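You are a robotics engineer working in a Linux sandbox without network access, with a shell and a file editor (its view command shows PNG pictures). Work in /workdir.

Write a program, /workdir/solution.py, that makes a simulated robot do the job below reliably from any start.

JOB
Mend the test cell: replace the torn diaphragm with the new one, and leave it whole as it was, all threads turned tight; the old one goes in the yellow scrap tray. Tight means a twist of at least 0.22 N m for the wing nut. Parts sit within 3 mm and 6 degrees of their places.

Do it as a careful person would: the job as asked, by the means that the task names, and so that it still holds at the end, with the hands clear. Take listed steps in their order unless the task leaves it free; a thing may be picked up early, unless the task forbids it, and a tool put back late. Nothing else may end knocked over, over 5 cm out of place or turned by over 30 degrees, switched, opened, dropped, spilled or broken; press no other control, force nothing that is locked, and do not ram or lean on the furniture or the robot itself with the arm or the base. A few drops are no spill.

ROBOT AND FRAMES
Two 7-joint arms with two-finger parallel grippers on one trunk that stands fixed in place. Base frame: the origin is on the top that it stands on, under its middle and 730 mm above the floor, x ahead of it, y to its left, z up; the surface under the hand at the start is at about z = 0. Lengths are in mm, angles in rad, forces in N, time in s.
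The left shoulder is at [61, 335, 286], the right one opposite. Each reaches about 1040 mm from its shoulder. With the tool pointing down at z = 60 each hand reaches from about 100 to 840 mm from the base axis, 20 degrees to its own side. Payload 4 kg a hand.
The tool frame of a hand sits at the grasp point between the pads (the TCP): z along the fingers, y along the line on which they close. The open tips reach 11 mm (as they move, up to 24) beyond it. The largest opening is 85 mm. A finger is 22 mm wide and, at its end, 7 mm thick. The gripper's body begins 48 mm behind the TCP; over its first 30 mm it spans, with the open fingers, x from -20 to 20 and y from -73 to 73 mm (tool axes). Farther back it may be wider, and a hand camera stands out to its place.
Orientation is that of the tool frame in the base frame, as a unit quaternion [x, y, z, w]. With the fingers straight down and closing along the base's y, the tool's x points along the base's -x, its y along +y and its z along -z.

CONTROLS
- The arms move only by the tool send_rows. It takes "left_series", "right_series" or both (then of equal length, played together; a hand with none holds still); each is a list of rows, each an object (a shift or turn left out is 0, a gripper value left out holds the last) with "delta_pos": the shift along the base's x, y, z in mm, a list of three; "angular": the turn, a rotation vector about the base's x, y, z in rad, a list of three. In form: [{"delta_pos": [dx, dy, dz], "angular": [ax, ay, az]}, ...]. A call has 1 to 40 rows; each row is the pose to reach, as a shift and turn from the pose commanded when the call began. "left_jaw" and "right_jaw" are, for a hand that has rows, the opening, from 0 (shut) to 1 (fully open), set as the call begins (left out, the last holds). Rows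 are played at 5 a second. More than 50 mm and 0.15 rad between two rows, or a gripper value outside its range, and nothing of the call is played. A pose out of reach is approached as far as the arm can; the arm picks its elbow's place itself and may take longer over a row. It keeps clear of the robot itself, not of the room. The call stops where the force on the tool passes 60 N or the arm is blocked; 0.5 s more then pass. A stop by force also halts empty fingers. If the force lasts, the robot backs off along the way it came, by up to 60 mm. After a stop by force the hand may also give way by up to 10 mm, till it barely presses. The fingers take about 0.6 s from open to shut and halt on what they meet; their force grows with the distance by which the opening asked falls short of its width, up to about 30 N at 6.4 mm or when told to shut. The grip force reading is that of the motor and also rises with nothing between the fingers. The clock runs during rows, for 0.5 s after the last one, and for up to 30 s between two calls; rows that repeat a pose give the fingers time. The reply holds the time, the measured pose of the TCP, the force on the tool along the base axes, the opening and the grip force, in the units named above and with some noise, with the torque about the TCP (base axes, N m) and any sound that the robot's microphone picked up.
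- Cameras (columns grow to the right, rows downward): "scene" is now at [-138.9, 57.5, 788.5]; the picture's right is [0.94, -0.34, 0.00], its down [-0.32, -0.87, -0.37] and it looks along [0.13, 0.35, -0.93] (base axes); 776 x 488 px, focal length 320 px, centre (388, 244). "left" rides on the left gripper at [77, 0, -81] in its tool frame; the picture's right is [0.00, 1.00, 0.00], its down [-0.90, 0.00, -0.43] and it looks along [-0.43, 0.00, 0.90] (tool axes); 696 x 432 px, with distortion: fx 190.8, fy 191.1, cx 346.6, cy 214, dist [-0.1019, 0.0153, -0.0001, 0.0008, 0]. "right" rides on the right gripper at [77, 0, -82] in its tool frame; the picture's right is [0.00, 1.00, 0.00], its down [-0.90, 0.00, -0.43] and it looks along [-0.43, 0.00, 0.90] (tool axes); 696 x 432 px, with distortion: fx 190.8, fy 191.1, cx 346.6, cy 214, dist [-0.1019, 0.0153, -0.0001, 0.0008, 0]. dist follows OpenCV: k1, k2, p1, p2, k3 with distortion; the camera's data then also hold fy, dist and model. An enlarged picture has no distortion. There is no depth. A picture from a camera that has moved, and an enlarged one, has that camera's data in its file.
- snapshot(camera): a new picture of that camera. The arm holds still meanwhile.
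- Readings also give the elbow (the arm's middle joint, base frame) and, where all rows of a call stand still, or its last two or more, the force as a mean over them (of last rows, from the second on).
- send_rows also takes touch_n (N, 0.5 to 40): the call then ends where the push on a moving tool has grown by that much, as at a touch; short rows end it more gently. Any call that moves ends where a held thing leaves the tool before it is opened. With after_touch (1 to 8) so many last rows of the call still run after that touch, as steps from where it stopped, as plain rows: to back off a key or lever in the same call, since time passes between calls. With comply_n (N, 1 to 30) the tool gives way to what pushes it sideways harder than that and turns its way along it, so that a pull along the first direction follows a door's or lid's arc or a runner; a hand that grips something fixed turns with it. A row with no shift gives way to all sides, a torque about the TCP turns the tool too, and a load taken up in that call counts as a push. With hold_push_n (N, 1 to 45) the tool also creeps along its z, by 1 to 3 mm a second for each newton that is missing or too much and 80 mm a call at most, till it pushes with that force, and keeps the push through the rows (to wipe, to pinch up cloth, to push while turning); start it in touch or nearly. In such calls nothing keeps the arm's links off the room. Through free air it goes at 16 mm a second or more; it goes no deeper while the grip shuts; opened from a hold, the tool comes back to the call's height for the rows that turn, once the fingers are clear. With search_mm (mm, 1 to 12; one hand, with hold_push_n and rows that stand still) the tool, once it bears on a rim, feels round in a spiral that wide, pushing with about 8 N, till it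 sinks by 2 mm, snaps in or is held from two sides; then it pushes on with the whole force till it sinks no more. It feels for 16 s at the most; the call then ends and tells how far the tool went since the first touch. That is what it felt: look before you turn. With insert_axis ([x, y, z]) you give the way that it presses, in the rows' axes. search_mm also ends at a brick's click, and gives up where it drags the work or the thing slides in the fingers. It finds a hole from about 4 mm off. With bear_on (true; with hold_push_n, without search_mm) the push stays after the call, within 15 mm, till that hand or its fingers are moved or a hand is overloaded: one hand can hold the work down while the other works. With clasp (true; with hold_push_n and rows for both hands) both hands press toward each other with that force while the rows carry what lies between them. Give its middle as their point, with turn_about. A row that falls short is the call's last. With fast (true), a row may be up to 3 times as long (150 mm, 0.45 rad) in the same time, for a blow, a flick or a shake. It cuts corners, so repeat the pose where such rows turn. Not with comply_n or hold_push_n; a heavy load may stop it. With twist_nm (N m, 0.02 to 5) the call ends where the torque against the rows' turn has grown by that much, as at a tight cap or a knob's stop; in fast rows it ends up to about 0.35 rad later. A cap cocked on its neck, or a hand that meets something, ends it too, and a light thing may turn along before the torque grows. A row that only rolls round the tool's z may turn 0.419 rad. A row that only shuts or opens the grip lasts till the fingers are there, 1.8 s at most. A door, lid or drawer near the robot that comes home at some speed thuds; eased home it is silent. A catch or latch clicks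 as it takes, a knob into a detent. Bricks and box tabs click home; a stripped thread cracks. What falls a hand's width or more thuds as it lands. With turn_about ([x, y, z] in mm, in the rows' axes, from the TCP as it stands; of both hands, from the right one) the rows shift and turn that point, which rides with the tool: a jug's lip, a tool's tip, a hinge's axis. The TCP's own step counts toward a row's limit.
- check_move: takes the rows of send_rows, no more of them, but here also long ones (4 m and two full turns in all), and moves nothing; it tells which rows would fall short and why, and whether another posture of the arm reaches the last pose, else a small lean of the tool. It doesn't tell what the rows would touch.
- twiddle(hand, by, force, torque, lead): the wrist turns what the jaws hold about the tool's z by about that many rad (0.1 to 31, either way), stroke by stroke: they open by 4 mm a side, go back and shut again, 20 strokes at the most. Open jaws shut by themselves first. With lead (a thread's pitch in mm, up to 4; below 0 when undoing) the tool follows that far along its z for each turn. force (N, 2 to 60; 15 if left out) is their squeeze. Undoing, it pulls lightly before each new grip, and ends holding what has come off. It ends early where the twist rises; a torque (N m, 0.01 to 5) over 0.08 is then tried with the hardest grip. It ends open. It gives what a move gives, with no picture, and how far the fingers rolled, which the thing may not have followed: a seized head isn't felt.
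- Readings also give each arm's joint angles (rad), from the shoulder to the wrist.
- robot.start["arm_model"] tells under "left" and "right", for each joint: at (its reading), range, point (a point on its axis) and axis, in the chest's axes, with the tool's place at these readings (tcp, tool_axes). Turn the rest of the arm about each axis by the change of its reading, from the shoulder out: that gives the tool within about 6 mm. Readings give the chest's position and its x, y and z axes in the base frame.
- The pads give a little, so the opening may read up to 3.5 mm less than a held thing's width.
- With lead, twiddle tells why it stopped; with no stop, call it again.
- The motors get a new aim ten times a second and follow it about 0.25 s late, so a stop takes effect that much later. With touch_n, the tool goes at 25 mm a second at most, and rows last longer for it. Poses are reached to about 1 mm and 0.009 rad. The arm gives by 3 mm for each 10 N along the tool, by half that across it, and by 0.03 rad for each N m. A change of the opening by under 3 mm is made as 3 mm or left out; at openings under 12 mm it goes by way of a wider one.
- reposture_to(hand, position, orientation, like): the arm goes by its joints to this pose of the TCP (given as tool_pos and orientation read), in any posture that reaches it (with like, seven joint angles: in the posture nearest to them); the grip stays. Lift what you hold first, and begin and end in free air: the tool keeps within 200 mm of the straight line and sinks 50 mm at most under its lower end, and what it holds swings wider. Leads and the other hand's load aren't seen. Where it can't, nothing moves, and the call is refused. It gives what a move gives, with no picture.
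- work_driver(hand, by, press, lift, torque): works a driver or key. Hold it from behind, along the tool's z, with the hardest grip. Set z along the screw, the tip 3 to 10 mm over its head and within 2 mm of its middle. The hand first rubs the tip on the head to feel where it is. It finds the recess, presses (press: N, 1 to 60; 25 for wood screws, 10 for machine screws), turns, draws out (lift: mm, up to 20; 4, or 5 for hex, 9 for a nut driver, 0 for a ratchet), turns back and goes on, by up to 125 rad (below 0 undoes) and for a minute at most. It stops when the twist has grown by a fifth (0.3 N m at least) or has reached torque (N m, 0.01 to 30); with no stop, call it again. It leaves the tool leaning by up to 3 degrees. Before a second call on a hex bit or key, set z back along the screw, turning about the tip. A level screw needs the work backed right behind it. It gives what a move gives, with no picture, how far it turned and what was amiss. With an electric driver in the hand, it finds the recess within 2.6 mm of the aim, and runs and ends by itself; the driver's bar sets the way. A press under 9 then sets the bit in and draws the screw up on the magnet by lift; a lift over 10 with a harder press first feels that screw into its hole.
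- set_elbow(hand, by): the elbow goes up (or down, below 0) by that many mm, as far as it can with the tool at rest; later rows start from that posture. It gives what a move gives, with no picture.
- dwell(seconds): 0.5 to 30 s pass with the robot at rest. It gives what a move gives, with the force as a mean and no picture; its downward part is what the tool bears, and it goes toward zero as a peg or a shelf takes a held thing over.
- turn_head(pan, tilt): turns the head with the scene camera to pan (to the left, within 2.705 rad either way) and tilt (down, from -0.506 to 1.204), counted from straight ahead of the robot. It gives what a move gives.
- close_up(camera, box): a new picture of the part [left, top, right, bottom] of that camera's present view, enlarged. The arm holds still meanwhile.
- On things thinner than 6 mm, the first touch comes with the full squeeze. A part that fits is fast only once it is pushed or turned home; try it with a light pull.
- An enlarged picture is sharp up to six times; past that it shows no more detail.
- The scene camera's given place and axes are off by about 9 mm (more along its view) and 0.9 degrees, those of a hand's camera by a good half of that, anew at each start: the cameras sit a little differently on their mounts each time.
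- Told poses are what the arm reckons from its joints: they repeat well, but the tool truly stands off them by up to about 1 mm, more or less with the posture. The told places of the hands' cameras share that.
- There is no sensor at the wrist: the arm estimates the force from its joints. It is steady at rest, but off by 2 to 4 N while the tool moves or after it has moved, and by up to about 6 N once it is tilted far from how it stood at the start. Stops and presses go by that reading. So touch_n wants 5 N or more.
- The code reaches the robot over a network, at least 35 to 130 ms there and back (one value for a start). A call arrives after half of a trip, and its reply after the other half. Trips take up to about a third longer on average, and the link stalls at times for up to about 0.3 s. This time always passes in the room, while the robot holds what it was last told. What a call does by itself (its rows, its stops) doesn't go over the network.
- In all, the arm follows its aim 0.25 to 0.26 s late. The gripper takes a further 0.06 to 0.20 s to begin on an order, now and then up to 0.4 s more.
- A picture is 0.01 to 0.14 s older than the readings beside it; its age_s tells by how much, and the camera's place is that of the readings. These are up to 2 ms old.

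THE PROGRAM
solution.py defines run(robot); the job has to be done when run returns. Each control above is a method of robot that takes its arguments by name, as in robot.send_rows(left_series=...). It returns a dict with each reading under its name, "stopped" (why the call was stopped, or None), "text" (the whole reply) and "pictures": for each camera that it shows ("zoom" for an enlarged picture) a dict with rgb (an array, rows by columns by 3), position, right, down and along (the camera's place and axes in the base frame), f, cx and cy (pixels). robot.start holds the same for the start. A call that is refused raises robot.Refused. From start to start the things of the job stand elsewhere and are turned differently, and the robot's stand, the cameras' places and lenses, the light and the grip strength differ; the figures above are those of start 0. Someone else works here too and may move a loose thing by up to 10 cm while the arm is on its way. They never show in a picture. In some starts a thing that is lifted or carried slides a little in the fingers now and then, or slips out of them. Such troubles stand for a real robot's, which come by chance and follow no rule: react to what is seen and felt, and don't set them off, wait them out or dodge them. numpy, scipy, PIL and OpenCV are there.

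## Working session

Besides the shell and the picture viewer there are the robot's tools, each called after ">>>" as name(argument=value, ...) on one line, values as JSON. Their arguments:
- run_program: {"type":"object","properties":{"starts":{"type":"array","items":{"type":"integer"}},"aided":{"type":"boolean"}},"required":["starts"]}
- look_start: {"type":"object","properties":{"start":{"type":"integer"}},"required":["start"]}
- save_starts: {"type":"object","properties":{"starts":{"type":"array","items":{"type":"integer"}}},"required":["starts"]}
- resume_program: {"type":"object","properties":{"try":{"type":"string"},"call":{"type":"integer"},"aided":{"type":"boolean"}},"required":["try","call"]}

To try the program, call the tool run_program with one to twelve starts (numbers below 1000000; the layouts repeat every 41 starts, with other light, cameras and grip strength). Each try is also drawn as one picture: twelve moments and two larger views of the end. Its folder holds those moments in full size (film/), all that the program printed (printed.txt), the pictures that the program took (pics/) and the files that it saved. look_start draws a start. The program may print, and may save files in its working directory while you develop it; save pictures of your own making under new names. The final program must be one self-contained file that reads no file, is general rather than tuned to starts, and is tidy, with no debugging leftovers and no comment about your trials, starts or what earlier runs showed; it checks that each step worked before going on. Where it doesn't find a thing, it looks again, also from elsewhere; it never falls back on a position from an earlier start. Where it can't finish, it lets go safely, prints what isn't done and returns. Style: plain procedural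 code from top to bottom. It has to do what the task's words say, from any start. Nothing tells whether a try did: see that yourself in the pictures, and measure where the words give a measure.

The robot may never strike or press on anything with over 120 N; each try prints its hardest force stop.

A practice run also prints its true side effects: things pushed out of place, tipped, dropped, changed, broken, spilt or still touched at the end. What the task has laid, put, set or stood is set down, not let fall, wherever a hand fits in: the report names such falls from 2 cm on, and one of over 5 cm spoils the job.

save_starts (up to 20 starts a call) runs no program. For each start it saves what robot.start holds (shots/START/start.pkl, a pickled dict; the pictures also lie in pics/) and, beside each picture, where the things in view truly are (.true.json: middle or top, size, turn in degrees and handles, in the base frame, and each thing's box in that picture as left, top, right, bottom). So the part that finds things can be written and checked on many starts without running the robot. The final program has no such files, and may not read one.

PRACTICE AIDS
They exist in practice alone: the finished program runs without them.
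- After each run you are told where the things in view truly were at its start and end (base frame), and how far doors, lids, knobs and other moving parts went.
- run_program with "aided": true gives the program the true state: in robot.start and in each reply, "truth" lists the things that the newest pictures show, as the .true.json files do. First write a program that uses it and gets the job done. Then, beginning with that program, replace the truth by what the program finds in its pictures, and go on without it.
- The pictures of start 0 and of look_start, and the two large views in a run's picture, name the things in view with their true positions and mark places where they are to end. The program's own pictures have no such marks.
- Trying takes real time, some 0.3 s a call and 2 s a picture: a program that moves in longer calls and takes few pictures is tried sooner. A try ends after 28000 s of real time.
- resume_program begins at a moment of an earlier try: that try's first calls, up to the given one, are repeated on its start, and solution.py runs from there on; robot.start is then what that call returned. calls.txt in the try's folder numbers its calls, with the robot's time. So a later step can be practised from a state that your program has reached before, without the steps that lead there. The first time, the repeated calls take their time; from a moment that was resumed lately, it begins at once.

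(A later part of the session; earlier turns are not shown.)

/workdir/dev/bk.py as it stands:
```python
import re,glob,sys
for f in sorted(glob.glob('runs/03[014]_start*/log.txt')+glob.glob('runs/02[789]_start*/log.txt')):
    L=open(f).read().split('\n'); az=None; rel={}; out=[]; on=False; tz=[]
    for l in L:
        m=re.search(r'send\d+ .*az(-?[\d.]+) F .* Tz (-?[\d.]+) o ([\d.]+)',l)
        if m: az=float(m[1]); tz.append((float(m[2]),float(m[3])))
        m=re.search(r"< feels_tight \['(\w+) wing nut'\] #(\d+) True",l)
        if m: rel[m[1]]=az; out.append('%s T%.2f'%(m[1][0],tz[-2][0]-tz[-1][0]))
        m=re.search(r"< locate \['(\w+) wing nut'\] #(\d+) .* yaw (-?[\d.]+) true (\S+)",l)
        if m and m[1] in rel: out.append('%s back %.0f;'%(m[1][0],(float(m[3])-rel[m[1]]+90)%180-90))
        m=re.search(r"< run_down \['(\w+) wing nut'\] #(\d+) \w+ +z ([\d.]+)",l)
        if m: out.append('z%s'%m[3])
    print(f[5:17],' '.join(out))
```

```bash
cd /workdir; cat src/a_head.py src/c_parts.py src/f_arm.py
```

```text
"""Replace the torn diaphragm of the test cell.

One arm does the job while the other stands aside.  Every part is found by
fitting its outline to pictures of the hand camera, on the bench, in the cell
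and in the fingers.  Lengths are in mm and angles in rad; a pose is a 4 x 4
matrix in the base frame, and a part's own origin is the middle of its foot.
"""
import contextlib
import itertools
import math

import cv2
import numpy as np
from scipy.optimize import least_squares
from scipy.spatial import ConvexHull
from scipy.spatial.transform import Rotation

UP = np.array([0.0, 0.0, 1.0])
TURN = 2 * math.pi
QUARTER = TURN / 4
DEG = math.pi / 180


# ---------------------------------------------------------------- geometry

def pose_of(place=(0, 0, 0), turn=(0, 0, 0)):
    pose = np.eye(4)
    pose[:3, :3] = Rotation.from_rotvec(turn).as_matrix()
    pose[:3, 3] = place
    return pose


def standing(place, yaw=0.0):
    return pose_of(place, yaw * UP)


def apply(pose, points):
    return np.asarray(points, float) @ pose[:3, :3].T + pose[:3, 3]


def inverse(pose):
    return np.linalg.inv(pose)


def shifted(pose, shift):
    return pose_of(shift) @ pose


def heading(angle):
    return np.array([math.cos(angle), math.sin(angle), 0.0])


def bearing(vector):
    return math.atan2(vector[1], vector[0])


def wrap(angle, period=TURN):
    return (angle + period / 2) % period - period / 2


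def unit(vectors):
    return vectors / np.maximum(np.linalg.norm(vectors, axis=-1, keepdims=True), 1e-9)


def apart(a, b):
    """The level distance between two places."""
    return math.hypot(a[0] - b[0], a[1] - b[1])


def tilt_of(pose):
    return math.acos(min(1.0, max(-1.0, pose[2, 2])))


def yaw_of(pose):
    return bearing(pose[:3, 0])


# ------------------------------------------------------------------- parts

STUD_X = 68.1
PITCH = 1.25
HEXAGON = [5.5 * heading(i * TURN / 6) for i in range(6)]
WING = [(7.1, 11.3), (18.75, 17.5), (18.75, 28), (-18.75, 28), (-18.75, 17.5), (-7.1, 11.3)]

PLATE = block(-105.8, 105.8, -45.4, 45.4, 0, 5.4)
BODY = block(-83.1, 83.1, -36.1, 36.1, 5.4, 41.9)
BOLTS = [prism([p + (x, y, 5.4) for p in HEXAGON], [p + (x, y, 10.8) for p in HEXAGON])
         for x in (-96, 96) for y in (-33.8, 33.8)]
STUDS = [lathe([(0, 42), (4, 42), (4, 68), (3, 69), (0, 69)], x) for x in (-STUD_X, STUD_X)]
COVER = [block(-83, 83, -29, 29, 0, 8), lathe([(0, 8), (22, 8), (22, 35), (19, 38), (0, 38)])]
NUT = [lathe([(0, 0), (9.45, 0), (9.45, 10.3), (8.45, 11.3), (0, 11.3)]),
       prism([(x, -3.75, z) for x, z in WING], [(x, 3.75, z) for x, z in WING])]
CAP = [lathe([(0, 0), (11, 0), (11, 5), (16, 5), (16, 13), (13, 16), (0, 16)])]
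SPRING = [coil(14.1, 1.7, [0, 0.65, 5.35, 6], [1.9, 1.9, 28.3, 28.3])]
PISTON = [lathe([(7.5, 0), (19, 0), (19, 6), (11, 6), (11, 26.2), (10.2, 27), (8.3, 27), (7.5, 26.2)])]
RING = [lathe([(21, 0), (28, 0), (28, 13), (27, 14), (22, 14), (21, 13)])]
DIAPHRAGM = [lathe([(0, 0), (27.5, 0), (27.5, 3), (20.9, 3), (19.4, 3), (7, 3), (7, 17.5), (5.5, 19), (0, 19)])]
TRAY = [block(-65, 65, -55, 55, 0, 4), block(-65, -62, -55, 55, 4, 28), block(62, 65, -55, 55, 4, 28),
        block(-62, 62, -55, -52, 4, 28), block(-62, 62, 52, 55, 4, 28)]
TRAY_FLOOR = 4.0

# seat: the height of the foot in the cell; entry: how deep it goes in; grip: the TCP's height over the foot;
# opening: of the jaws before and after; width: where they take it; period: the turn after which it looks the same;
# tilts: at which it may lean or lie after a fall, in degrees about its x axis or, below nought, its y axis.
FIELDS = ("solids", "seat", "entry", "grip", "opening", "width", "period", "tilts")
PARTS = {name: dict(zip(FIELDS, values)) for name, *values in (
    ("first wing nut", NUT, 61, 8, 38, 36, 7.5, TURN / 2, (-60, 90, 108)),
    ("second wing nut", NUT, 61, 8, 38, 36, 7.5, TURN / 2, (-60, 90, 108)),
    ("cover", COVER, 53, 33, 39, 65, 44, TURN / 2, ()),
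    ("spring cap", CAP, 70, 5, 29.5, 50, 32, 0, (18, 90, 180)),
    ("spring", SPRING, 45, 21, 35.5, 50, 32, TURN, (18, 90)),
    ("piston", PISTON, 39, 16, 39.5, 40, 22, 0, (18, 111, 180)),
    ("clamp ring", RING, 39, 3, 26, 72, 56, 0, (15, 90)),
    ("torn diaphragm", DIAPHRAGM, 36, 6, 31, 35, 14, 0, (15, 144)),
    ("new diaphragm", DIAPHRAGM, 36, 6, 31, 35, 14, 0, (15, 144)))}
ORDER = list(PARTS)
NUTS = {"first wing nut": -STUD_X, "second wing nut": STUD_X}
STACK = ["cover", "spring cap", "spring", "piston", "clamp ring"]


def moved(solid, x, z):
    if solid["kind"] == "prism":
        return prism(*(solid["faces"] + (x, 0, z)))
    return lathe(solid["profile"] + (0, z), x)


OPEN_CELL = ([PLATE, block(-29, 29, -36.1, 36.1, 5.4, 38.9)] + BOLTS + STUDS
             + [block(29 * side, 83.1 * side, -36.1, 36.1, 5.4, 41.9) for side in (-1, 1)])
CLOSED_CELL = ([PLATE] + BOLTS + [BODY] + [moved(solid, 0, 53) for solid in COVER]
               + [moved(solid, x, 61) for x in (-STUD_X, STUD_X) for solid in NUT])
CELL_SHADES = [0.25] + [1.0] * 4 + [0.75, 1.0, 1.0] + [0.6, 0.18] * 2


def tip_of(opening):
    """How far the finger tips reach beyond the TCP."""
    return float(np.interp(opening, [0, 20, 40, 56, 72, 85], [24, 24, 22.6, 19.9, 16, 11]))


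def fingers(opening):
    """The gripper as blocks in the tool frame."""
    tip, pad = tip_of(opening), opening / 2
    return [block(-x, x, side * (pad + inner), side * (pad + outer), tip - back, tip - front)
            for side in (-1, 1)
            for x, inner, outer, back, front in ((11.5, -0.3, 8, 38, -0.5), (8, 6, 16, 50, 6), (14, 6, 26, 75, 36))]


def hand_points(opening):
    """Points on the fingers, the palm, the camera and the wrist, in the tool frame."""
    solids = fingers(opening) + [block(-20, 20, -45, 45, -78, -48), block(-38, 38, -45, 45, -130, -70),
                                 block(38, 100, -45, 45, -120, -70), block(-50, 50, -50, 50, -360, -130)]
    return np.concatenate([outline(solid, UP, 7)[0] for solid in solids] + [corners_of(solids)])


def part_points(solids):
    """Points on and in a part, in its own frame."""
    rim = np.concatenate([outline(solid, UP, 7)[0] if solid["kind"] == "prism" else solid["corners"]
                          for solid in solids])
    return np.concatenate([rim, rim * (0.5, 0.5, 1), rim * (1, 0, 1)])
# ----------------------------------------------------------------- the arm
# A stance is five numbers: the TCP's place, the azimuth of the camera's side of the hand,
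# and how far the fingers lean toward that side.

STILL = [{"delta_pos": [0.0, 0.0, 0.0]}]
SIDES = {"right": 1, "left": -1}
WRIST = 310.0
SHOULDER = 286.0
CLEAR = 150.0
LOOKOUT = 240.0
COLUMN_BERTH = 180.0
ELBOW_PLAY = 0.3


class Trouble(Exception):
    """A step that can't be finished."""


def order(job, control, **arguments):
    reply = getattr(job["robot"], control)(**arguments)
    job["readings"].update(reply)
    return reply


def reading(job, name):
    return job["readings"][job["hand"] + "_" + name]


def tool_pose(job):
    return pose_of(reading(job, "tool_pos"), Rotation.from_quat(reading(job, "orientation")).as_rotvec())


def tool_at(stance):
    return standing(stance[:3], stance[3]) @ pose_of(turn=(0, -stance[4], 0)) @ np.diag([1.0, -1, -1, 1])


def arm_bearing(job, place):
    return bearing(place[:3] - job["bases"][job["hand"]])


def easy_azimuth(job, place):
    return arm_bearing(job, place) - SIDES[job["hand"]] * 35 * DEG


def stance_now(job):
    """The present stance, with the azimuth counted the way the wrist is wound."""
    tool = tool_pose(job)
    wound = arm_bearing(job, tool[:3, 3]) + SIDES[job["hand"]] * reading(job, "joint angles")[6]
    azimuth = wound + wrap(bearing(tool[:3, 1]) + TURN / 4 - wound)
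    return np.r_[tool[:3, 3], azimuth, math.asin(tool[:3, 2] @ heading(azimuth))]


def at_height(stance, height):
    return np.r_[stance[:2], height, stance[3:]]


def other_column(job):
    return next(base for hand, base in job["bases"].items() if hand != job["hand"])


def round_the_column(job, start, goal):
    """The stances after the start on a line to a goal, bent where it would pass close to the other arm's column."""
    foot, length, way = other_column(job), apart(start, goal), []
    for share in np.linspace(0, 1, int(length / 50) + 2)[1:-1]:
        stance = start + share * (goal - start)
        least = min(COLUMN_BERTH, apart(start, foot) + 0.6 * share * length,
                    apart(goal, foot) + 0.6 * (1 - share) * length)
        if apart(stance, foot) < least:
            way.append(np.r_[foot[:2] + least * unit(stance[:2] - foot[:2]), stance[2:]])
    return way + [goal]


def between(job, stances, step, turn):
    """The stances after the first on a way through all of them, at most a step and a turn apart."""
    way = [stances[0]]
    for start, goal in zip(stances, stances[1:]):
        for corner in round_the_column(job, start, goal):
            change = corner - way[-1]
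            count = max(1, math.ceil(np.linalg.norm(change[:3]) / step), math.ceil(math.hypot(*change[3:]) / turn))
            way += [corner - change * left / count for left in range(count)[::-1]]
    return way[1:]


def rows_through(job, stances):
    now, rows, last = tool_pose(job), [], np.zeros(3)
    for stance in stances:
        tool = tool_at(stance)
        turn = Rotation.from_matrix(tool[:3, :3] @ now[:3, :3].T).as_rotvec()
        last = min((turn, turn - TURN * unit(turn)), key=lambda vector: np.linalg.norm(vector - last))
        rows.append({"delta_pos": (tool[:3, 3] - now[:3, 3]).tolist(), "angular": last.tolist()})
    return rows


def straight_rows(shift, step=45.0):
    count = max(1, math.ceil(np.linalg.norm(shift) / step))
    return [{"delta_pos": (shift * (i + 1) / count).tolist()} for i in range(count)]


def rolling_rows(roll, lift=0.0):
    """Rows that ease into and out of a roll about the upright, which keeps the hand on its axis."""
    count = max(2, math.ceil(abs(roll) / 0.16))
    shares = (1 - np.cos(np.arange(1, count + 1) * math.pi / count)) / 2
    return [{"delta_pos": [0.0, 0.0, lift * share], "angular": [0.0, 0.0, roll * share]} for share in shares]


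def follow_held(job):
    """Keeps track of the carried part."""
    name = job["held"]["name"]
    thing = job["things"][name]
    thing["pose"] = tool_pose(job) @ job["held"]["pose"]
    if reading(job, "opening") < job["held"]["opening"] - 4:
        print(f"The {name} has slipped out of the fingers.")
        thing.update(pose=fallen_pose(job, name, thing["pose"]), lost=True)
        job["held"] = None


def send(job, rows, opening=None, **options):
    """Plays rows on the working hand; tells whether the call was stopped."""
    options[job["hand"] + "_series"] = rows
    if opening is not None:
        options[job["hand"] + "_jaw"] = min(1.0, opening / 85)
    stopped = order(job, "send_rows", **options)["stopped"]
    if job["held"]:
        follow_held(job)
    return bool(stopped)


def reachable(job, stances, leeway=0.0):
    """Whether the arm can go through the stances, with some leeway to all sides at the last two."""
    spare = [stance + np.r_[leeway * heading(i * QUARTER), 0, 0]
             for stance in stances[:-3:-1] for i in range(4) if leeway]
    ways = (between(job, [stance_now(job)] + stances + spare, 30 * size, 0.12 * size) for size in 1.2 ** np.arange(30))
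    rows = rows_through(job, next(way for way in ways if len(way) <= 40))
    try:
        return not any("fall short" in key for key in job["robot"].check_move(**{job["hand"] + "_series": rows}))
    except job["robot"].Refused:
        return False


def arrived(job, goal, slack=3.0):
    miss = stance_now(job) - goal
    return np.linalg.norm(miss[:3]) < slack and math.hypot(*miss[3:]) < 0.02 + slack / 100


def keep_elbow_up(job):
    if reading(job, "elbow")[2] < 440:
        with contextlib.suppress(job["robot"].Refused):
            order(job, "set_elbow", hand=job["hand"], by=80)


def glide(job, goal, opening=None, step=45.0, **options):
    """Moves to a stance; tells whether the hand got there."""
    way = between(job, [stance_now(job), goal], step, 0.13)
    for piece in np.array_split(way, math.ceil(len(way) / 16)):
        if send(job, rows_through(job, piece), opening, **options) or not arrived(job, piece[-1], 10):
            break
    return arrived(job, goal)


def rise(job, height):
    now = stance_now(job)
    return now[2] > height - 3 or glide(job, at_height(now, height))


def travel(job, goal, opening=None):
    """Goes up, across and down to a stance in free air, or back if it falls short; tells whether the hand got there."""
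    if not rise(job, min(goal[2], CLEAR)):
        return False
    start = stance_now(job)
    glide(job, at_height(goal, max(goal[2], start[2] if apart(goal, start) > 150 else 0)), opening)
    keep_elbow_up(job)
    if arrived(job, goal) or (apart(goal, stance_now(job)) < 25 and glide(job, goal)):
        return True
    glide(job, at_height(start, max(start[2], stance_now(job)[2])))
    return False


def elbow_astray(job):
    """How far the third joint is from the arm's best posture, with the elbow away from the robot's middle."""
    stance = stance_now(job)
    roll = stance[3] - easy_azimuth(job, stance)
    return reading(job, "joint angles")[2] + 0.65 * SIDES[job["hand"]] + 0.27 * roll


def swing_elbow_out(job):
    if abs(elbow_astray(job)) > ELBOW_PLAY and rise(job, LOOKOUT):
        joints = np.array(reading(job, "joint angles")) - 1.75 * elbow_astray(job) * np.eye(7)[2]
        with contextlib.suppress(job["robot"].Refused):
            order(job, "reposture_to", hand=job["hand"], position=list(reading(job, "tool_pos")),
                  orientation=list(reading(job, "orientation")), like=joints.tolist())


def feel_down(job, goal, heights):
    """Comes down by stages at these heights over a stance, which keeps the joints' play taken up.

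    Tells whether nothing was in the way and nothing slipped out of the fingers."""
    held, stages = job["held"], [at_height(goal, goal[2] + height) for height in heights]
    glide(job, stages[0])
    for stage in stages[1:]:
        if not any(job["held"] is held and glide(job, stage, step=step, touch_n=12) for step in (5, 2)):
            return False
    return job["held"] is held


def press_down(job, height, force):
    """Sinks slowly to a height of the TCP; tells whether it touched something before."""
    depth = min(58.0, max(1.0, stance_now(job)[2] - height))
    return send(job, straight_rows(-depth * UP, 1.5), touch_n=force)


def take_view(job, middle=None, half=0.0):
    """A picture of the hand camera: its whole view, or enlarged round a point."""
    if middle is None:
        picture = order(job, "snapshot", camera=job["hand"])["pictures"][job["hand"]]
        job["lens"] = dict(view_of(picture), pose=inverse(tool_pose(job)) @ view_of(picture)["told"])
    else:
        lens = dict(job["lens"], pose=tool_pose(job) @ job["lens"]["pose"] @ job["mount"])
        size = np.array(lens["rgb"].shape[1::-1], float)
        reach = min(200.0, max(36.0, half * pixels_per_mm(lens, middle)))
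        pixel = np.clip(project(lens, middle), reach, size - reach)
        box = np.r_[pixel - reach, pixel + reach].tolist()
        picture = order(job, "close_up", camera=job["hand"], box=box)["pictures"]["zoom"]
    return dict(view_of(picture, job["mount"]), fingers=[(fingers(reading(job, "opening")), tool_pose(job))])
```

```bash
cd /workdir; cat src/i_handle.py; cat dev/res.py dev/harness.py dev/lg.sh; ls runs | tail -40
```

```text
# ------------------------------------------------------- finding and moving

LOOSE = [2, 2, 2, 0.15, 0.15, 0.15]
CLOSING_IN = (1.5, 1, 0.6, 0.4, 0.3, 0.25)


def middle_of(job, name):
    thing = job["things"][name]
    corners = corners_of(thing["solids"])
    return apply(thing["pose"], corners[:, 2].max() / 2 * UP), np.linalg.norm(corners[:, :2], axis=1).max()


def neighbours(job, name):
    """The things that may hide some of a part, as (solids, pose)."""
    place = job["things"][name]["pose"][:3, 3]
    return [(thing["solids"], thing["pose"]) for other, thing in job["things"].items()
            if other != name and apart(thing["pose"][:3, 3], place) < 190]


def tumbled(name, place):
    """The poses in which a part may lean or lie on a place."""
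    poses = []
    for tilt, yaw in itertools.product(PARTS[name]["tilts"], range(0, 360, 15)):
        pose = standing(place, yaw * DEG) @ pose_of(turn=(tilt * DEG, 0, 0) if tilt > 0 else (0, tilt * DEG, 0))
        corners = apply(pose, corners_of(PARTS[name]["solids"]))
        poses.append(shifted(pose, place - (*corners[:, :2].mean(0), corners[:, 2].min())))
    return poses


def locate(job, name, reach=9.0, fallen=False):
    """Measures a part within reach of where it is thought to be; gives how well it fits, or nought if it is gone."""
    thing, others, period = job["things"][name], neighbours(job, name), PARTS[name]["period"]
    middle, radius = middle_of(job, name)
    view, coarse = take_view(job, middle, radius + reach + 12), max(0.75, reach / 22)

    def fit(poses, spread):
        rough = search(view, thing["solids"], poses, others, grid(reach, coarse), coarse, count=3, gap=1.5)
        return best_fit(view, thing["solids"], rough, others, spread, (1.35 * coarse, 1, 0.6, 0.4, 0.3, 0.25))

    span, step = (1.2 * reach * DEG, 3 * DEG) if name == "cover" else (period / 2, period / 15)
    turned = [thing["pose"] @ standing((0, 0, 0), yaw) for yaw in (np.arange(-span, span, step) if period else [0.0])]
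    if tilt_of(thing["pose"]) > ASKEW:
        pose, quality = fit(turned if name == "spring" else [thing["pose"]], LOOSE)
    else:
        pose, quality = fit(turned, [2, 2, 0, 0, 0, 0.1 * bool(period)])
    if fallen:
        other_pose, other_quality = fit(turned + tumbled(name, thing["pose"][:3, 3]), LOOSE)
        if other_quality > quality + 0.06:
            pose, quality = other_pose, other_quality
    elif pose is not None and on_cell(job, middle) and name not in NUTS:
        other_pose, other_quality = best_fit(view, thing["solids"], [pose], others, LOOSE, CLOSING_IN)
        if other_quality > quality + 0.1 and tilt_of(other_pose) > 2.5 * ASKEW:
            pose, quality = other_pose, other_quality
    twins = [at[:3, 3] for solids, at in others if solids is thing["solids"]]
    if quality < GOOD_FIT or any(apart(twin, pose[:3, 3]) < 12 for twin in twins):
        return 0.0
    thing["pose"] = pose
    return quality


def strays(job, name, view):
    """Poses for a lost part at what a view shows on ground that was bare, the known things left out."""
    places = job["places"]
    shown = past_the_robot(view, places, columns(job)) & (job["ground"] == 0)
    for other, thing in job["things"].items():
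        if other != name:
            shown &= cv2.dilate(footprint(places, thing["solids"], thing["pose"], view["pose"][:3, 3]), disc(4)) == 0
    return blobs(view, places, shown, PARTS[name]["solids"])


def whereabouts(job, name):
    """Yields the pose that a part was left in, unless it is lost, and then those at which the lookouts show it."""
    thing = job["things"][name]
    if not thing.pop("lost", False):
        yield thing["pose"]
    last = thing["pose"] if tilt_of(thing["pose"]) < ASKEW else fallen_pose(job, name, thing["pose"])
    for view in lookouts(job, last[:3, 3]):
        seen, near = [], [pose for pose in strays(job, name, view) if apart(pose[:3, 3], last[:3, 3]) < 200]
        for thing["pose"] in [last] + near[:4]:
            seen.append((locate(job, name, 45 if name == "cover" else 30, fallen=True), thing["pose"]))
        thing["pose"] = last
        yield from (pose for quality, pose in sorted(seen, key=lambda pair: -pair[0]) if quality)


def over_cell(job, name):
    """Brings the hand back over the middle of the cell, and the arm into its best posture.

    The hand rolls after, on or before the way, whichever keeps it clear."""
    now, place, ways = stance_now(job), job["things"]["cell"]["pose"][:3, 3], []
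    goal = hover(job, name, np.r_[place, easy_azimuth(job, place), now[4] if job["held"] else 0])
    least = goal[2] if job["held"] else goal[2] - PARTS[name]["grip"] + tip_of(0)
    for height in (max(least, now[2]), LOOKOUT):
        start, end = at_height(now, height), at_height(goal, height)
        ways += [[start, corner, end] for corner in (np.r_[end[:3], now[3], end[4]], end, np.r_[start[:3], end[3:]])]
    ways.sort(key=lambda way: not passable(job, [job["ground"]] * 2, hand_points(85), way))
    way = next((way for way in ways if reachable(job, way)), None)
    if way and all(arrived(job, stance) or glide(job, stance) for stance in way):
        swing_elbow_out(job)


def come_over(job, name, goals_of):
    """Brings the open hand over a part and sees it there; gives the stance that takes it, and if it is a makeshift."""
    thing = job["things"][name]
    if abs(elbow_astray(job)) > ELBOW_PLAY:
        over_cell(job, name)
    for thing["pose"] in itertools.islice(whereabouts(job, name), 10):
        for _ in range(3):
            plan = plan_fetching(job, name, goals_of)
            if plan is None:
                over_cell(job, name)
                plan = plan_fetching(job, name, goals_of)
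            if not (plan and travel(job, hover(job, name, plan[0]), thing["opening"]) and locate(job, name)):
                break
            planned, makeshift = plan
            azimuth = min(grip_azimuths(job, name), key=lambda angle: abs(angle - planned[3]))
            stance = grip_stance(job, name, azimuth, planned[4])
            if apart(stance, planned) < 4 and abs(azimuth - planned[3]) < 0.2:
                return stance, makeshift
    raise Trouble(f"the {name} was not found within reach")


def view_in_hand(job, name):
    middle, radius = middle_of(job, name)
    return take_view(job, middle, min(radius, 40) + 14)


def note_grip(job, name):
    """Notes how a part sits between the jaws that have just shut on it, and how it looks there."""
    thing, tool = job["things"][name], tool_pose(job)
    thing["pose"] = shifted(thing["pose"], -apply(inverse(tool), thing["pose"][:3, 3])[1] * tool[:3, 1])
    view = view_in_hand(job, name)
    points, runs = seen_edges(view, thing["solids"], thing["pose"], neighbours(job, name), 1.0)
    pixels, normals = edges_in_picture(view, thing["pose"], points, runs)
    telling = np.abs((normals * unit(project(view, apply(thing["pose"], points) - UP) - pixels)).sum(1)) > 0.7
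    job["held"] = {"name": name, "pose": inverse(tool) @ thing["pose"], "opening": reading(job, "opening"),
                   "edges": (points[telling], runs[telling])}
    if telling.any():
        job["held"]["look"] = edge_profiles(view, thing["pose"], *job["held"]["edges"])


def measure_sag(job, view):
    """Sees how far the held part has slid down in the fingers."""
    held = job["held"]
    if "look" not in held:
        return
    pose, sags = tool_pose(job) @ held["pose"], np.arange(-2, 14, 0.25)
    likeness = np.array([edge_profiles(view, shifted(pose, -sag * UP), *held["edges"]) @ held["look"] for sag in sags])
    if likeness.max() > max(0.35, likeness[sags < 1.5].max() + 0.2):
        held["pose"] = inverse(tool_pose(job)) @ shifted(pose, -sags[likeness.argmax()] * UP)


def measure_twist(job, view):
    """Sees how far the held cover has turned about its round boss; gives that angle."""
    pose = tool_pose(job) @ job["held"]["pose"]
    turned = [pose @ standing((0, 0, 0), yaw) for yaw in np.arange(-15, 16) * DEG]
    rough = search(view, COVER, turned, [], np.zeros((1, 3)), 1.0, count=3, gap=1.5)
    seen, quality = best_fit(view, COVER, rough, [], [1, 1, 1, 0.01, 0.01, 0.05], CLOSING_IN)
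    twist = yaw_of(inverse(pose) @ seen) if quality > GOOD_FIT else 0.0
    if abs(twist) < 0.8 * DEG:
        return 0.0
    job["held"]["pose"] = job["held"]["pose"] @ standing((0, 0, 0), twist)
    return twist


def pick(job, name, goals_of):
    """Takes a part and lifts it clear; tells whether the hand then holds it fit for its goals."""
    thing = job["things"][name]
    stance, makeshift = come_over(job, name, goals_of)
    thing.setdefault("first seen", thing["pose"][:3, 3])
    if makeshift and tilt_of(thing["pose"]) < ASKEW:
        thing["awkward"] = thing.get("awkward", []) + [thing["pose"][:3, 3]]
    if feel_down(job, stance, (30, 20, 0)) or (makeshift and arrived(job, stance, 6)):
        send(job, STILL * 3, 0)
    if -4.5 < reading(job, "opening") - thing["width"] < 2.5 + 3 * makeshift:
        note_grip(job, name)
    else:
        send(job, STILL * 2, thing["opening"])
        thing["lost"] = True
    rise(job, hover(job, name, stance)[2])
    if makeshift:
        park_held(job)
        if job["held"]:
            raise Trouble(f"there is no room to stand the {name} anew")
    return job["held"] is not None


def lower_onto(job, goal, azimuth):
    """Feels the held part down onto a goal, if need be at spots round it; tells whether it got all the way."""
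    held, snug = job["held"], goal["slack"] == SNUG
    rings = ((0, 1), (0.8, 6), (1.7, 8)) if snug else ((0, 1),)
    for shift in [radius * heading(azimuth + i * TURN / count) for radius, count in rings for i in range(count)]:
        view = view_in_hand(job, held["name"])
        measure_sag(job, view)
        if held["name"] == "cover":
            azimuth -= measure_twist(job, view)
        points = load_points(job, held["name"], held["pose"])
        stance = placing_stance(held["pose"], points, goal["pose"][:3, 3] + shift, azimuth)
        ready = at_height(stance, stance[2] + goal["entry"] + 6)
        if not feel_down(job, ready, (14, 7, 0)):
            return False
        for force, most in ((6, 1.6), (14 if shift.any() else 10, 1.6 if snug else 8)):
            press_down(job, stance[2] - 6, force)
            gap = stance_now(job)[2] - stance[2]
            if not job["held"] or gap < most:
                return job["held"] is not None and (gap > -3 or not snug)
        rise(job, ready[2] + 14)
        if not job["held"]:
            break
    return False


def tray_has_moved(job):
    """Looks once more where the tray stands."""
    before = job["things"]["tray"]["pose"][:3, 3]
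    find_by_colour(job, "tray", [take_view(job)], before)
    return apart(job["things"]["tray"]["pose"][:3, 3], before) > 10


def bring(job, name, goals_of):
    """Carries the held part to one of its goals and down onto it, still gripped; gives that goal."""
    goals, stuck = goals_of(job, name), False
    for _ in range(6):
        if not (job["held"] and goals):
            break
        plan = plan_placing(job, name, skyline(job, name), job["held"]["pose"], stance_now(job), goals)
        if plan is None and stuck:
            break
        stuck = plan is None
        if stuck:
            over_cell(job, name)
            continue
        goal, above = plan[0], hover(job, name, plan[1])
        there = travel(job, above)
        if there and goals_of is in_tray:
            if tray_has_moved(job):
                goals = goals_of(job, name)
                continue
            there = arrived(job, above) or travel(job, above)
        if there and job["held"] and lower_onto(job, goal, above[3]):
            return goal
        rise(job, above[2])
        goals = [other for other in goals if apart(other["pose"][:3, 3], goal["pose"][:3, 3]) > 12]
    return None


def release(job, name, goal):
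    """Lets a part go on its goal and draws the hand up; tells whether the part is then seen there, and level."""
    thing, stance = job["things"][name], stance_now(job)
    job["held"] = None
    send(job, STILL * 3, thing["opening"])
    thing["lost"] = tilt_of(thing["pose"]) > TOPPLED
    thing["pose"] = standing((*thing["pose"][:2, 3], goal["pose"][2, 3]), yaw_of(thing["pose"]))
    rise(job, hover(job, name, stance)[2])
    return (locate(job, name) > 0 and tilt_of(thing["pose"]) < ASKEW
            and apart(thing["pose"][:3, 3], goal["pose"][:3, 3]) < goal["slack"])


def park_held(job):
    """Sets whatever is held down on the bench."""
    if job["held"]:
        name = job["held"]["name"]
        goal = bring(job, name, parking)
        if goal:
            release(job, name, goal)


def carry(job, name, goals_of):
    """Moves a part onto one of its goals."""
    for _ in range(6):
        if job["held"] or pick(job, name, goals_of):
            goal = bring(job, name, goals_of)
            if goal and release(job, name, goal):
                return
            park_held(job)
    raise Trouble(f"the {name} could not be set in place")
# res.py [rundir statecall resumecall "statements using job"]...  -> builds solution.py that resumes; the case is chosen by the time
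import sys,glob,pickle,base64,zlib,subprocess
a=sys.argv[1:]; cases=[]
for d,n,c,code in zip(a[::4],a[1::4],a[2::4],a[3::4]):
    job=pickle.load(open(glob.glob(f'/workdir/runs/{d}/s{int(n):04d}_*.pkl')[0],'rb')); m=pickle.load(open(f'/workdir/runs/{d}/maps.pkl','rb'))
    m['lens']=dict(m['lens'],slopes={},rgb=m['lens']['rgb']*0); job.update(m)
    t=[float(l.split()[1]) for l in open(f'/workdir/runs/{d}/calls.txt') if l.split()[0]==c][0]
    cases.append((t,int(c),code,base64.b85encode(zlib.compress(pickle.dumps(job),9)).decode()))
open('/tmp/extra.py','w').write(open('/workdir/dev/harness.py').read()+f'''
import base64, zlib
_CASES = {cases!r}
def _run(robot):
    t, n, code, b = min(_CASES, key=lambda c: abs(c[0] - robot.start["time"]))
    job = pickle.loads(zlib.decompress(base64.b85decode(b)))
    for k, th in job["things"].items():
        if k in PARTS: job["things"][k] = dict(PARTS[k], pose=th["pose"])
    job["robot"] = robot; job["readings"].update({{k: v for k, v in robot.start.items()}}); _S["job"] = job; _S["n"] = n
    pickle.dump({{k: job[k] for k in ("lens", "places", "ground", "bare", "lots")}}, open("maps.pkl", "wb"))
    try:
        exec(code, globals(), dict(job=job))
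    except Trouble as t: print("TROUBLE", t)
    clear_away(job)
''')
subprocess.run(['/workdir/dev/build.sh','debug','/tmp/extra.py'])

def topple(job, name, take=30, put=42, height=0):
    G = globals(); thing = job["things"][name]; pf, ps = plan_fetching, placing_stance
    log("######## TOPPLE", name, take, put, height)
    def pf2(job, name, goals_of):
        thing.update(PARTS[name]); plan = plan_taking(job, name, parking(job, name), [take * DEG, -take * DEG, 0.])
        return plan and (plan[0], False)
    G["plan_fetching"] = pf2
    try: ok = pick(job, name, parking)
    finally: G["plan_fetching"] = pf
    side = 1 if stance_now(job)[4] < 0.05 else -1
    def ps2(held, points, place, azimuth):
        stance = np.r_[0, 0, 0, azimuth, side * put * DEG]
        stance[:3] = place - (tool_at(stance) @ held)[:3, 3]
        return at_height(stance, stance[2] + place[2] - apply(tool_at(stance), points)[:, 2].min() + height)
    G["placing_stance"] = ps2
    try: goal = bring(job, name, parking)
    finally: G["placing_stance"] = ps
    if goal: release(job, name, goal); thing["lost"] = True
    log("######## RECOVER", name)
def trial(job, name, **k):
    try:
        topple(job, name, **k); carry(job, name, parking); print("RECOVERED", name)
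    except Trouble as t:
        print("TROUBLE", name, t); job["held"] = None; send(job, STILL * 3, 85); rise(job, 150)

def watch(job, tag, count=4, pause=1.5):
    out = []
    for i in range(count):
        r = order(job, "snapshot", camera="scene")
        T = list(r["truth"]); r2 = order(job, "snapshot", camera=job["hand"]); T += r2["truth"]
        c = job["things"]["cell"]["pose"]
        nuts = {("f" if apply(inverse(c), t["centre"])[0] < 0 else "s"): (t["yaw"], t["foot_top_z"]) for t in T if t["name"] == "wing nut"}
        cov = [(t["foot_top_z"], t["centre"][:2], t["yaw"]) for t in T if t["name"] == "cell cover"][:1]
        out.append("t%.0f f%s s%s" % (job["readings"]["time"], nuts.get("f", "?")[0], nuts.get("s", "?")[0]))
        if i < count - 1: order(job, "dwell", seconds=pause)
    print("WATCH", tag, " | ".join(out), nuts, cov)
def wall(job, name, limit=0.8, pried=8.65, steps=40, step=0.1):
    reach_nut(job, name); out = []
    for i in range(steps):
        if stance_now(job)[3] < job["strokes"][name] - QUARTER - 0.1: regrip(job, name, TURN / 2); out.append("regrip")
        turn_nut(job, name, -step)
        out.append("%.0f:%.2f/%.1f" % (stance_now(job)[3] / DEG, reading(job, "ft_torque")[2], reading(job, "opening")))
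        if reading(job, "ft_torque")[2] > limit or reading(job, "opening") > pried: break
    send(job, STILL * 3, ROLL_OPENING)
    print("WALL", name, " ".join(out), "rest %.2f" % reading(job, "ft_torque")[2])
    watch(job, "after " + name)
    leave_stud(job, name)
def undo(job, name, angle):
    reach_nut(job, name)
    while angle > 0.02:
        room = job["strokes"][name] + QUARTER - stance_now(job)[3]
        if room < 0.1: regrip(job, name, -TURN / 2); continue
        turn_nut(job, name, min(room, angle)); angle -= min(room, angle)
    leave_stud(job, name)
F, S = "first wing nut", "second wing nut"
#!/bin/bash
# lg.sh run start from to  : log lines between call numbers
awk -v a=$3 -v b=$4 '{ if (match($0,/#[0-9]+/)) n=substr($0,RSTART+1,RLENGTH-1)+0; if (n>=a && n<=b) print }' runs/$1_start$2/log.txt | sed -E 's/ +/ /g; s/the force on the tool changed by as much as was asked/TOUCH/; s/; the commanded pose is now the measured one//; s/\(right hand\)//; s/stopped in row/STOP/; s/np.float64//g; s/checks 0 //; s/array//g' | cut -c1-${5:-200}
033_start101
033_start102
033_start103
033_start104
033_start105
033_start106
033_start94
033_start95
033_start96
033_start97
033_start99
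034_start103
034_start105
034_start106
034_start107
034_start110
034_start111
034_start112
034_start113
034_start114
034_start115
034_start95
035_start103
036_start111
037_start103
038_start103
039_start116
039_start117
039_start118
039_start119
039_start121
039_start122
039_start124
039_start136
039_start144
039_start146
039_start147
039_start152
040_start54
041_start54
```

```bash
cd /workdir; cat runs/041_start54/printed.txt | cut -c1-900; cat runs/040_start54/printed.txt | cut -c1-600; cat src/h_plan.py | sed -n 1,140p
```

```text
WATCH released t1231 f-25.0 s-36.0 | t1233 f-12.0 s-35.0 | t1235 f-1.0 s-34.0 | t1237 f8.0 s-34.0 | t1239 f13.0 s-33.0 | t1241 f15.0 s-32.0 {'s': (-32.0, [61.0, 89.0]), 'f': (15.0, [60.0, 89.0])} [([52.0, 91.0], [225.0, 227.0], -135.0)]
WATCH left t1245 f15.0 s-32.0 | t1248 f15.0 s-32.0 {'s': (-32.0, [61.0, 89.0]), 'f': (15.0, [60.0, 89.0])} [([52.0, 91.0], [225.0, 227.0], -135.0)]
WALL second wing nut -38:0.11/8.0 -44:0.05/8.0 -50:0.21/8.0 regrip 124:0.04/8.0 119:0.05/8.0 113:0.30/8.0 108:0.56/8.3 102:0.68/8.3 97:0.83/8.3 rest 0.24
WATCH after second wing nut t1276 f58.0 s-82.0 | t1278 f58.0 s-82.0 | t1281 f58.0 s-82.0 | t1283 f58.0 s-82.0 {'s': (-82.0, [61.0, 89.0]), 'f': (58.0, [61.0, 89.0])} [([53.0, 91.0], [225.0, 227.0], -135.0)]
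WALL first wing nut 54:0.95/9.1 rest 0.13
WATCH after first wing nut t1298 f57.0 s-82.0 | t1300 f57.0 s-82.0 | t1303 f57.0 s-82.0 | t1305 f57.0 s-82.0 {'s': (-82.0, [61.0, 89.0]), 'f': (57.0, [61.0, 89.0])} [([53.0, 91.0], [225.0, 227.0], -135.0)]
WALL second wing nut 93:0.57/8.3 87:0.72/8.3 81:0.94/8.3 rest 0.23
WATCH after second wing nut t1324 f57.0 s-98.0 | t1326 f57.0 s-98.0 | t1328 f57.0 s-98.0 | t1331 f57.0 s-98.0 {'s': (-98.0, [61.0, 89.0]), 'f': (57.0, [61.0, 89.0])} [([53.0, 91.0], [225.0, 227.0], -135.0)]
WATCH end1 t1334 f57.0 s-98.0 | t1340 f57.0 s-98.0 | t1346 f57.0 s-98.0 {'s': (-98.0, [61.0, 89.0]), 'f': (57.0, [61.0, 89.0])} [([53.0, 91.0], [225.0, 227.0], -135.0)]
WALL second wing nut 77:0.36/8.0 71:0.47/8.0 66:0.35/8.0 60:0.65/8.0 55:0.67/8.0 49:0.75/8.3 43:0.81/8.3 rest 0.22
WATCH after second wing nut t1381 f143.0 s-136.0 | t1384 f143.0 s-136.0 | t1386 f143.0 s-136.0 | t1388 f143.0 s-136.0 {'s': (-136.0, [61.0, 89.0]), 'f': (143.0, [61.0, 89.0])} [([53.0, 91.0], [225.0, 227.0], -135.0)]
WALL first wing nut 138:0.55/8.3 132:0.65/8.3 126:0.67/8.3 121:0.60/8.3 115:0.60/8.3 110:0.68/8.3 104:0.72/8.3 99:0.91/8.8 rest 0.22
WATCH after first wing nut t1412 f101.0 s-136.0 | t1414 f101.0 s-136.0 | t1416 f101.0 s-136.0 | t1419 f101.0 s-136.0 {'s': (-136.0, [61.0, 89.0]), 'f': (101.0, [61.0, 89.0])} [([53.0, 91.0], [225.0, 227.0], -135.0)]
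WATCH end2 t1423 f101.0 s-136.0 | t1429 f101.0 s-136.0 | t1434 f101.0 s-136.0 {'s': (-136.0, [61.0, 89.0]), 'f': (101.0, [61.0, 89.0])} [([53.0, 91.0], [225.0, 227.0], -135.0)]
CRASH, see log
# ---------------------------------------------------------------- planning

LEANS = np.array([0, 8, -8, 15, -15, 22, -22, 30, -30]) * DEG
STEEP_LEANS = np.array([45, -42, 36, -35, 28, -28]) * DEG
STEEPEST = 42 * DEG
ASKEW = 1 * DEG
TOPPLED = 45 * DEG
PAD = 18.0
SNUG = 2.5
LEEWAY = 3.5


def top_of(thing):
    return apply(thing["pose"], corners_of(thing["solids"]))[:, 2].max()


def hover(job, name, stance):
    """The stance raised so that the part, if it is held, passes over everything else."""
    tallest = max(top_of(thing) for other, thing in job["things"].items() if other != name)
    hang = PARTS[name]["grip"] + 30 * abs(stance[4])
    return at_height(stance, max(tallest + 13 + hang, stance[2] + 35))


def on_cell(job, place):
    x, y, _ = apply(inverse(job["things"]["cell"]["pose"]), place[:3])
    return bool(abs(x) < 84 and abs(y) < 37)


def skyline(job, name, margin=4.0):
    """Maps of how high things stand, a part itself left out: one without what belongs to the cell, one with it."""
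    maps = [job["ground"].copy(), job["ground"].copy()]
    for other, thing in job["things"].items():
        for solid in thing["solids"] if other != name else []:
            heights = footprint(job["places"], [solid], thing["pose"]) * top_of(dict(thing, solids=[solid]))
            for each in maps[on_cell(job, thing["pose"][:3, 3]):]:
                np.maximum(each, heights, out=each, casting="unsafe")
    return [cv2.dilate(each, disc(margin)) for each in maps]


def fallen_pose(job, name, pose):
    """Where a part that has dropped from a pose likely stands: on its seat if it was over it, else on what is below."""
    place = seat_of(job, name)[:3, 3]
    if apart(place, pose[:3, 3]) > 10:
        heights = skyline(dict(job, ground=0 * job["ground"]), name, 1)[1]
        place = np.r_[pose[:2, 3], pick_up(heights, on_map(job["places"], [[pose[:3, 3]]]))[0]]
    return standing(place, yaw_of(pose))


def passable(job, maps, points, stances, grace=0.0):
    """Whether points of the tool frame stay over the maps' heights on a way, and the wrist in reach but for a grace."""
    shoulder = job["bases"][job["hand"]] + SHOULDER * UP
    for stance in between(job, stances, 25, 0.25)[::-1]:
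        tool = tool_at(stance)
        wrist, palm = apply(tool, [-WRIST * UP, -0.5 * WRIST * UP])
        if (apart(wrist, shoulder) < 232 - grace or np.linalg.norm(wrist - shoulder) > 712 + grace
                or any(apart(palm, base) < 120 - grace for base in job["bases"].values())):
            return False
        placed = apply(tool, points)
        heights = pick_up(maps[not on_cell(job, stance)], on_map(job["places"], placed)[None])[0]
        if (placed[:, 2] + 1 < heights).any():
            return False
    return True


def azimuths(job, place, first, step):
    """The azimuths whole steps from a first one that suit the wrist at a place, the easiest first."""
    easy = easy_azimuth(job, place)
    turns = wrap(first + step * np.arange(round(TURN / step)) - easy)
    return [easy + turn for turn in sorted(turns, key=abs) if abs(turn) < 135 * DEG]


def widest_grip(name):
    """The figures for taking a part at its widest along its x axis, as one that lies on its side has to be taken."""
    corners = corners_of(PARTS[name]["solids"])
    half = corners[:, 0].max()
    return {"grip": corners[corners[:, 0] > half - 0.1, 2].mean() + PAD, "opening": 2 * half + 17, "width": 2 * half}


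def by_the_tips(job, name):
    return name in NUTS and job["things"][name]["width"] > PARTS[name]["width"]


def grip_azimuths(job, name):
    pose = job["things"][name]["pose"]
    if name in NUTS:
        first, step = yaw_of(pose) + QUARTER * by_the_tips(job, name), TURN / 2
    elif math.sin(tilt_of(pose)) > 0.5:
        first, step = bearing(pose[:3, 2]), TURN / 2
    else:
        first, step = yaw_of(job["things"]["cell"]["pose"]), 15 * DEG
    return azimuths(job, pose[:3, 3], first, step)


def grip_stance(job, name, azimuth, lean):
    """The stance that takes a part where it is, with the finger tips over what it rests on."""
    thing = job["things"][name]
    pads = apply(thing["pose"], (thing["grip"] - PAD) * UP)
    pads[2] = max(pads[2], apply(thing["pose"], corners_of(thing["solids"]))[:, 2].min() + 7) + 9 * abs(math.sin(lean))
    return np.r_[pads - PAD * (math.sin(lean) * heading(azimuth) - math.cos(lean) * UP), azimuth, lean]


def load_points(job, name, held):
    """Points on the hand and on a part that it holds at a pose, in the tool frame."""
    thing = job["things"][name]
    return np.r_[hand_points(thing["opening"]), apply(held, part_points(thing["solids"]))]


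def placing_stance(held, points, place, azimuth):
    """The stance that stands a held part at a place, as upright as the hand can lean, with no point lower."""
    stance = np.r_[0, 0, 0, azimuth, np.clip(math.atan2(held[0, 2], -held[2, 2]), -STEEPEST, STEEPEST)]
    stance[:3] = place - (tool_at(stance) @ held)[:3, 3]
    depth = place[2] - apply(tool_at(stance), points)[:, 2].min()
    return at_height(stance, stance[2] + depth) if depth > 1 else stance


def placing_azimuths(job, name, level, goal):
    """The azimuths at which a part may be set on a goal, given its pose while the hand stands at azimuth nought."""
    place, yaw = goal["pose"][:3, 3], yaw_of(goal["pose"])
    aligned = azimuths(job, place, yaw - yaw_of(level), TURN / 2) if name == "cover" or by_the_tips(job, name) else []
    return goal.get("azimuths") or aligned + ([] if name == "cover" else azimuths(job, place, yaw, 15 * DEG))


def plan_placing(job, name, maps, held, start, goals):
    """The first of the goals that a held part can be brought to from a stance, and the stance that stands it there."""
    points, checks = load_points(job, name, held), 0
    level = tool_at(placing_stance(held, points, UP, 0)) @ held
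    for goal in goals:
        misses = 0
        for azimuth in placing_azimuths(job, name, level, goal):
            end = placing_stance(held, points, goal["pose"][:3, 3], azimuth)
            way = [hover(job, name, start), hover(job, name, end), end]
            if passable(job, maps, points, way):
                if reachable(job, way, goal.get("leeway", LEEWAY)):
                    return goal, end
                checks, misses = checks + 1, misses + 1
                if checks > 60:
                    return None
                if misses > 3 and len(goals) > 1:
                    break
    return None
```

```bash
cd /workdir; python3 dev/bk.py | cut -c1-230
```

```text
027_start17/ z61.00 f T0.68 z60.42 s T0.48 z60.87 s back 4; f back 5; f T0.75 z60.41 f back 5;
027_start20/ z60.84 f T0.51 z60.40 s T0.51 z60.80 s back 6; f back 6; f T0.58 z60.38 f back 5;
027_start27/ z61.00 f T0.83 z60.44 s T0.70 z60.88 s back 7; f back 4; f T0.83 z60.42 f back 6;
027_start28/ z61.00 f T0.63 z60.45 s T0.73 z60.81 s back 4; f back 5; f T0.78 z60.43 f back 6;
027_start29/ z61.00 f T0.64 z60.33 s T0.63 z60.98 s back 2; f back 3; f T0.65 z60.31 f back 6;
027_start30/ 
027_start31/ z61.00 f T0.57 z60.46 s T0.78 z60.82 s back 2; f back 1; f T1.16 z60.45 f back 7;
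027_start32/ z61.00 f T0.66 z60.41 s T0.64 z60.90 s back 2; f back 3; f T0.76 z60.40 f back 6;
027_start33/ z61.00 f T0.65 z60.47 s T0.74 z60.87 s back 2; f back 4; f T0.79 z60.45 f back 6;
027_start34/ z61.00 f T0.73 z60.46 s T0.60 z60.88 s back 2; f back 3; f T0.76 z60.44 f back 6;
027_start37/ z61.00 f T0.52 z60.35 s T0.42 z60.96 s back 2; f back 4; f T0.63 z60.33 f back 3;
027_start38/ z61.00 f T0.85 z60.46 s T0.61 z60.82 s back 2; f back 4; f T0.79 z60.44 f back 6;
028_start30/ z61.00 f T0.64 z60.16 s T0.86 z60.78 s back 3; f back 23; f T1.08 z60.14 f back 7;
028_start34/ z61.00 f T0.73 z60.49 s T0.48 z60.88 s back 2; f back 2; f T0.71 z60.47 f back 6;
028_start40/ z61.00 f T0.58 z60.45 s T0.61 z60.93 s back 2; f back 2; f T0.66 z60.43 f back 4;
028_start41/ z61.00 f T0.73 z60.36 s T0.73 z60.98 s back 2; f back 5; f T0.75 z60.34 f back 6;
028_start43/ z61.00
028_start46/ z61.00 f T1.04 z60.24 s T0.95 z60.72 s back 8; f back 54; f T0.76 z60.22 f back 11;
028_start48/ z61.00 f T0.78 z60.42 s T0.72 z60.86 s back 3; f back 3; f T0.99 z60.40 f back 7;
028_start50/ z61.00 f T1.12 z60.41 s T0.64 z60.93 s back 1; f back 3; f T1.08 z60.40 f back 6;
028_start52/ z61.00 f T0.52 z59.93 s T0.65 z60.94 s back 7; f back 2; f T0.67 z59.91 f back 4;
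028_start54/ 
028_start57/ z61.00 f T0.69 z60.44 s T0.70 z60.91 s back 3; f back 5; f T0.78 z60.42 f back 8;
028_start77/ z61.00 f T0.81 z60.14 s T0.78 z60.98 s back 4; f back 4; f T0.56 z60.12 f back 2;
029_start42/ z61.00 f T0.67 z60.10 s T0.65 z60.94 s back 13; f back 4; f T0.87 z60.08 f back 23;
029_start43/ z61.00 f T0.76 z60.39 s T0.65 z60.94 s back 2; f back 4; f T0.63 z60.37 f back 6;
029_start44/ z61.00 f T0.69 z60.36 s T0.62 z60.96 s back 2; f back 5; f T0.66 z60.34 f back 5;
029_start45/ z61.00 f T0.89 z60.17 s T0.88 z60.98 s back 3; f back 5; f T0.99 z60.16 f back 5;
029_start47/ z61.00 f T0.93 z60.34 s T0.73 z60.91 s back 2; f back 3; f T1.13 z60.33 f back 6;
029_start49/ z61.00 f T0.66 z60.48 s T0.67 z60.89 s back 2; f back 4; f T0.89 z60.46 f back 5;
029_start51/ z61.00 f T0.76 z60.36 s T0.67 z60.92 s back 2; f back 2; f T0.79 z60.34 f back 2;
029_start53/ z61.00 f T0.50 z60.45 s T0.81 z60.93 s back 3; f back 4; f T0.66 z60.43 f back 6;
029_start54/ z61.00 f T0.43 z60.16 s T0.51 z60.97 s back 24; f back 15; f back 55; f back 45; f T0.36 z59.85 f back 38;
029_start55/ z61.00 f T0.79 z60.36 s T0.97 z60.80 s back 3; f back 6; f T1.07 z60.34 f back 6;
029_start56/ z61.00 f T0.57 z60.02 s T0.62 z60.77 s back 5; f back 8; f T0.90 z60.01 f back 6;
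029_start58/ z61.00 f T0.66 z60.47 s T0.58 z60.84 s back 2; f back 5; f T0.85 z60.45 f back 4;
030_start59/ z61.00 f T0.56 z60.46 s T0.56 z60.88 s back 3; f back 4; f T0.85 z60.44 f back 6;
030_start60/ z61.00 f T0.68 z60.39 s T0.94 z60.95 s back 2; f back 4; f T0.61 z60.38 f back 7;
030_start61/ z61.00 f T0.91 z60.35 s T0.73 z60.90 s back 2; f back 4; f T0.77 z60.33 f back 5;
030_start62/ z61.00 f T0.68 z60.44 s T0.67 z60.94 s back 2; f back 4; f T0.79 z60.42 f back 6;
030_start63/ z61.00 f T0.58 z60.19 s T0.68 z60.87 s back 2; f back 5; f T0.89 z60.17 f back 6;
030_start64/ z61.00 f T0.95 z60.27 s T0.64 z60.85 s back 2; f back 5; f T0.94 z60.25 f back 6;
030_start65/ z61.00 f T0.53 z60.05 s T0.71 z60.96 s back 4; f back 2; f T0.77 z60.03 f back 4;
030_start66/ z61.00 f T0.52 z60.50 s T0.86 z60.82 s back 2; f back 2; f T0.78 z60.48 f back 7;
030_start68/ 
030_start69/ z61.00 f T0.95 z60.43 s T0.77 z60.84 s back 2; f back 2; f T0.99 z60.41 f back 6;
030_start80/ z61.00 f T0.43 z60.49 s T0.71 z60.86 s back 3; f back 3; f T0.74 z60.47 f back 6;
030_start82/ z61.00 f T0.70 z60.34 s T0.67 z60.98 s back 2; f back 6; f T0.71 z60.32 f back 6;
031_start68/ z61.00 f T0.78 z60.38 s T0.69 z60.92 s back 2; f back 3; f T0.99 z60.36 f back 6;
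031_start70/ z61.00 f T0.62 z60.34 s T0.75 z60.97 s back 3; f back 3; f T0.72 z60.32 f back 6;
031_start71/ z61.00 f T0.67 z60.27 s T0.56 z60.94 s back 2; f back 6; f T0.84 z60.25 f back 4;
031_start72/ z61.00 f T0.63 z60.48 s T0.57 z60.85 s back 2; f back 4; f T0.75 z60.46 f back 7;
031_start73/ z61.00 f T0.78 z60.44 s T0.76 z60.87 s back 3; f back 4; f T0.59 z60.42 f back 7;
031_start74/ z61.00 f T0.64 z60.41 s T0.54 z60.87 s back 2; f back 2; f T0.92 z60.40 f back 6;
031_start75/ z61.00 f T0.71 z60.45 s T0.62 z60.91 s back 1; f back 6; f T0.66 z60.43 f back 7;
031_start76/ z61.00 f T0.49 z60.11 s T0.97 z60.89 s back 3; f back 59; f T1.15 z60.09 f back 6;
031_start78/ z61.00 f T0.96 z60.39 s T0.86 z60.88 s back 2; f back 3; f T0.99 z60.37 f back 6;
031_start81/ z61.00 f T0.53 z60.52 s T0.83 z60.82 s back 2; f back 3; f T0.84 z60.50 f back 7;
031_start83/ z61.00 f T0.65 z60.15 s T0.70 z60.98 s back 2; f back 2; f T0.84 z60.13 f back 2;
034_start103 z61.00 f T0.85 z60.42 s T1.06 z60.87 s back 3; f back 5; f T0.88 z60.40 f back 6;
034_start105 z61.00 f T0.76 z60.45 s T0.54 z60.97 s back 1; f back 4; f T0.87 z60.43 f back 6;
034_start106 z61.00 f T0.59 z59.97 s T0.68 z60.98 s back 2; f back 2; f T0.83 z59.95 f back 5;
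034_start107 z61.00 f T0.92 z60.41 s T0.62 z60.89 s back 2; f back 4; f T1.03 z60.39 f back 6;
034_start110 z61.00 f T0.56 z60.46 s T0.77 z60.88 s back 3; f back 4; f T0.81 z60.44 f back 6;
034_start111 z61.00
034_start112 z61.00 f T0.71 z60.42 s T0.56 z60.88 s back 3; f back 5; f T0.57 z60.40 f back 6;
034_start113 z61.00 f T0.62 z60.47 s T0.77 z60.85 s back 2; f back 4; f T0.70 z60.45 f back 6;
034_start114 z61.00 f T0.47 z60.50 s T0.63 z60.86 s back 2; f back 0; f T1.09 z60.49 f back 2;
034_start115 z61.00 f T0.67 z60.48 s T0.80 z60.86 s back 2; f back 4; f T0.91 z60.46 f back 7;
034_start95/ z61.00 f T0.73 z60.04 s T0.62 z60.92 s back 7; f back 2; f T0.53 z60.02 f back 6;
```

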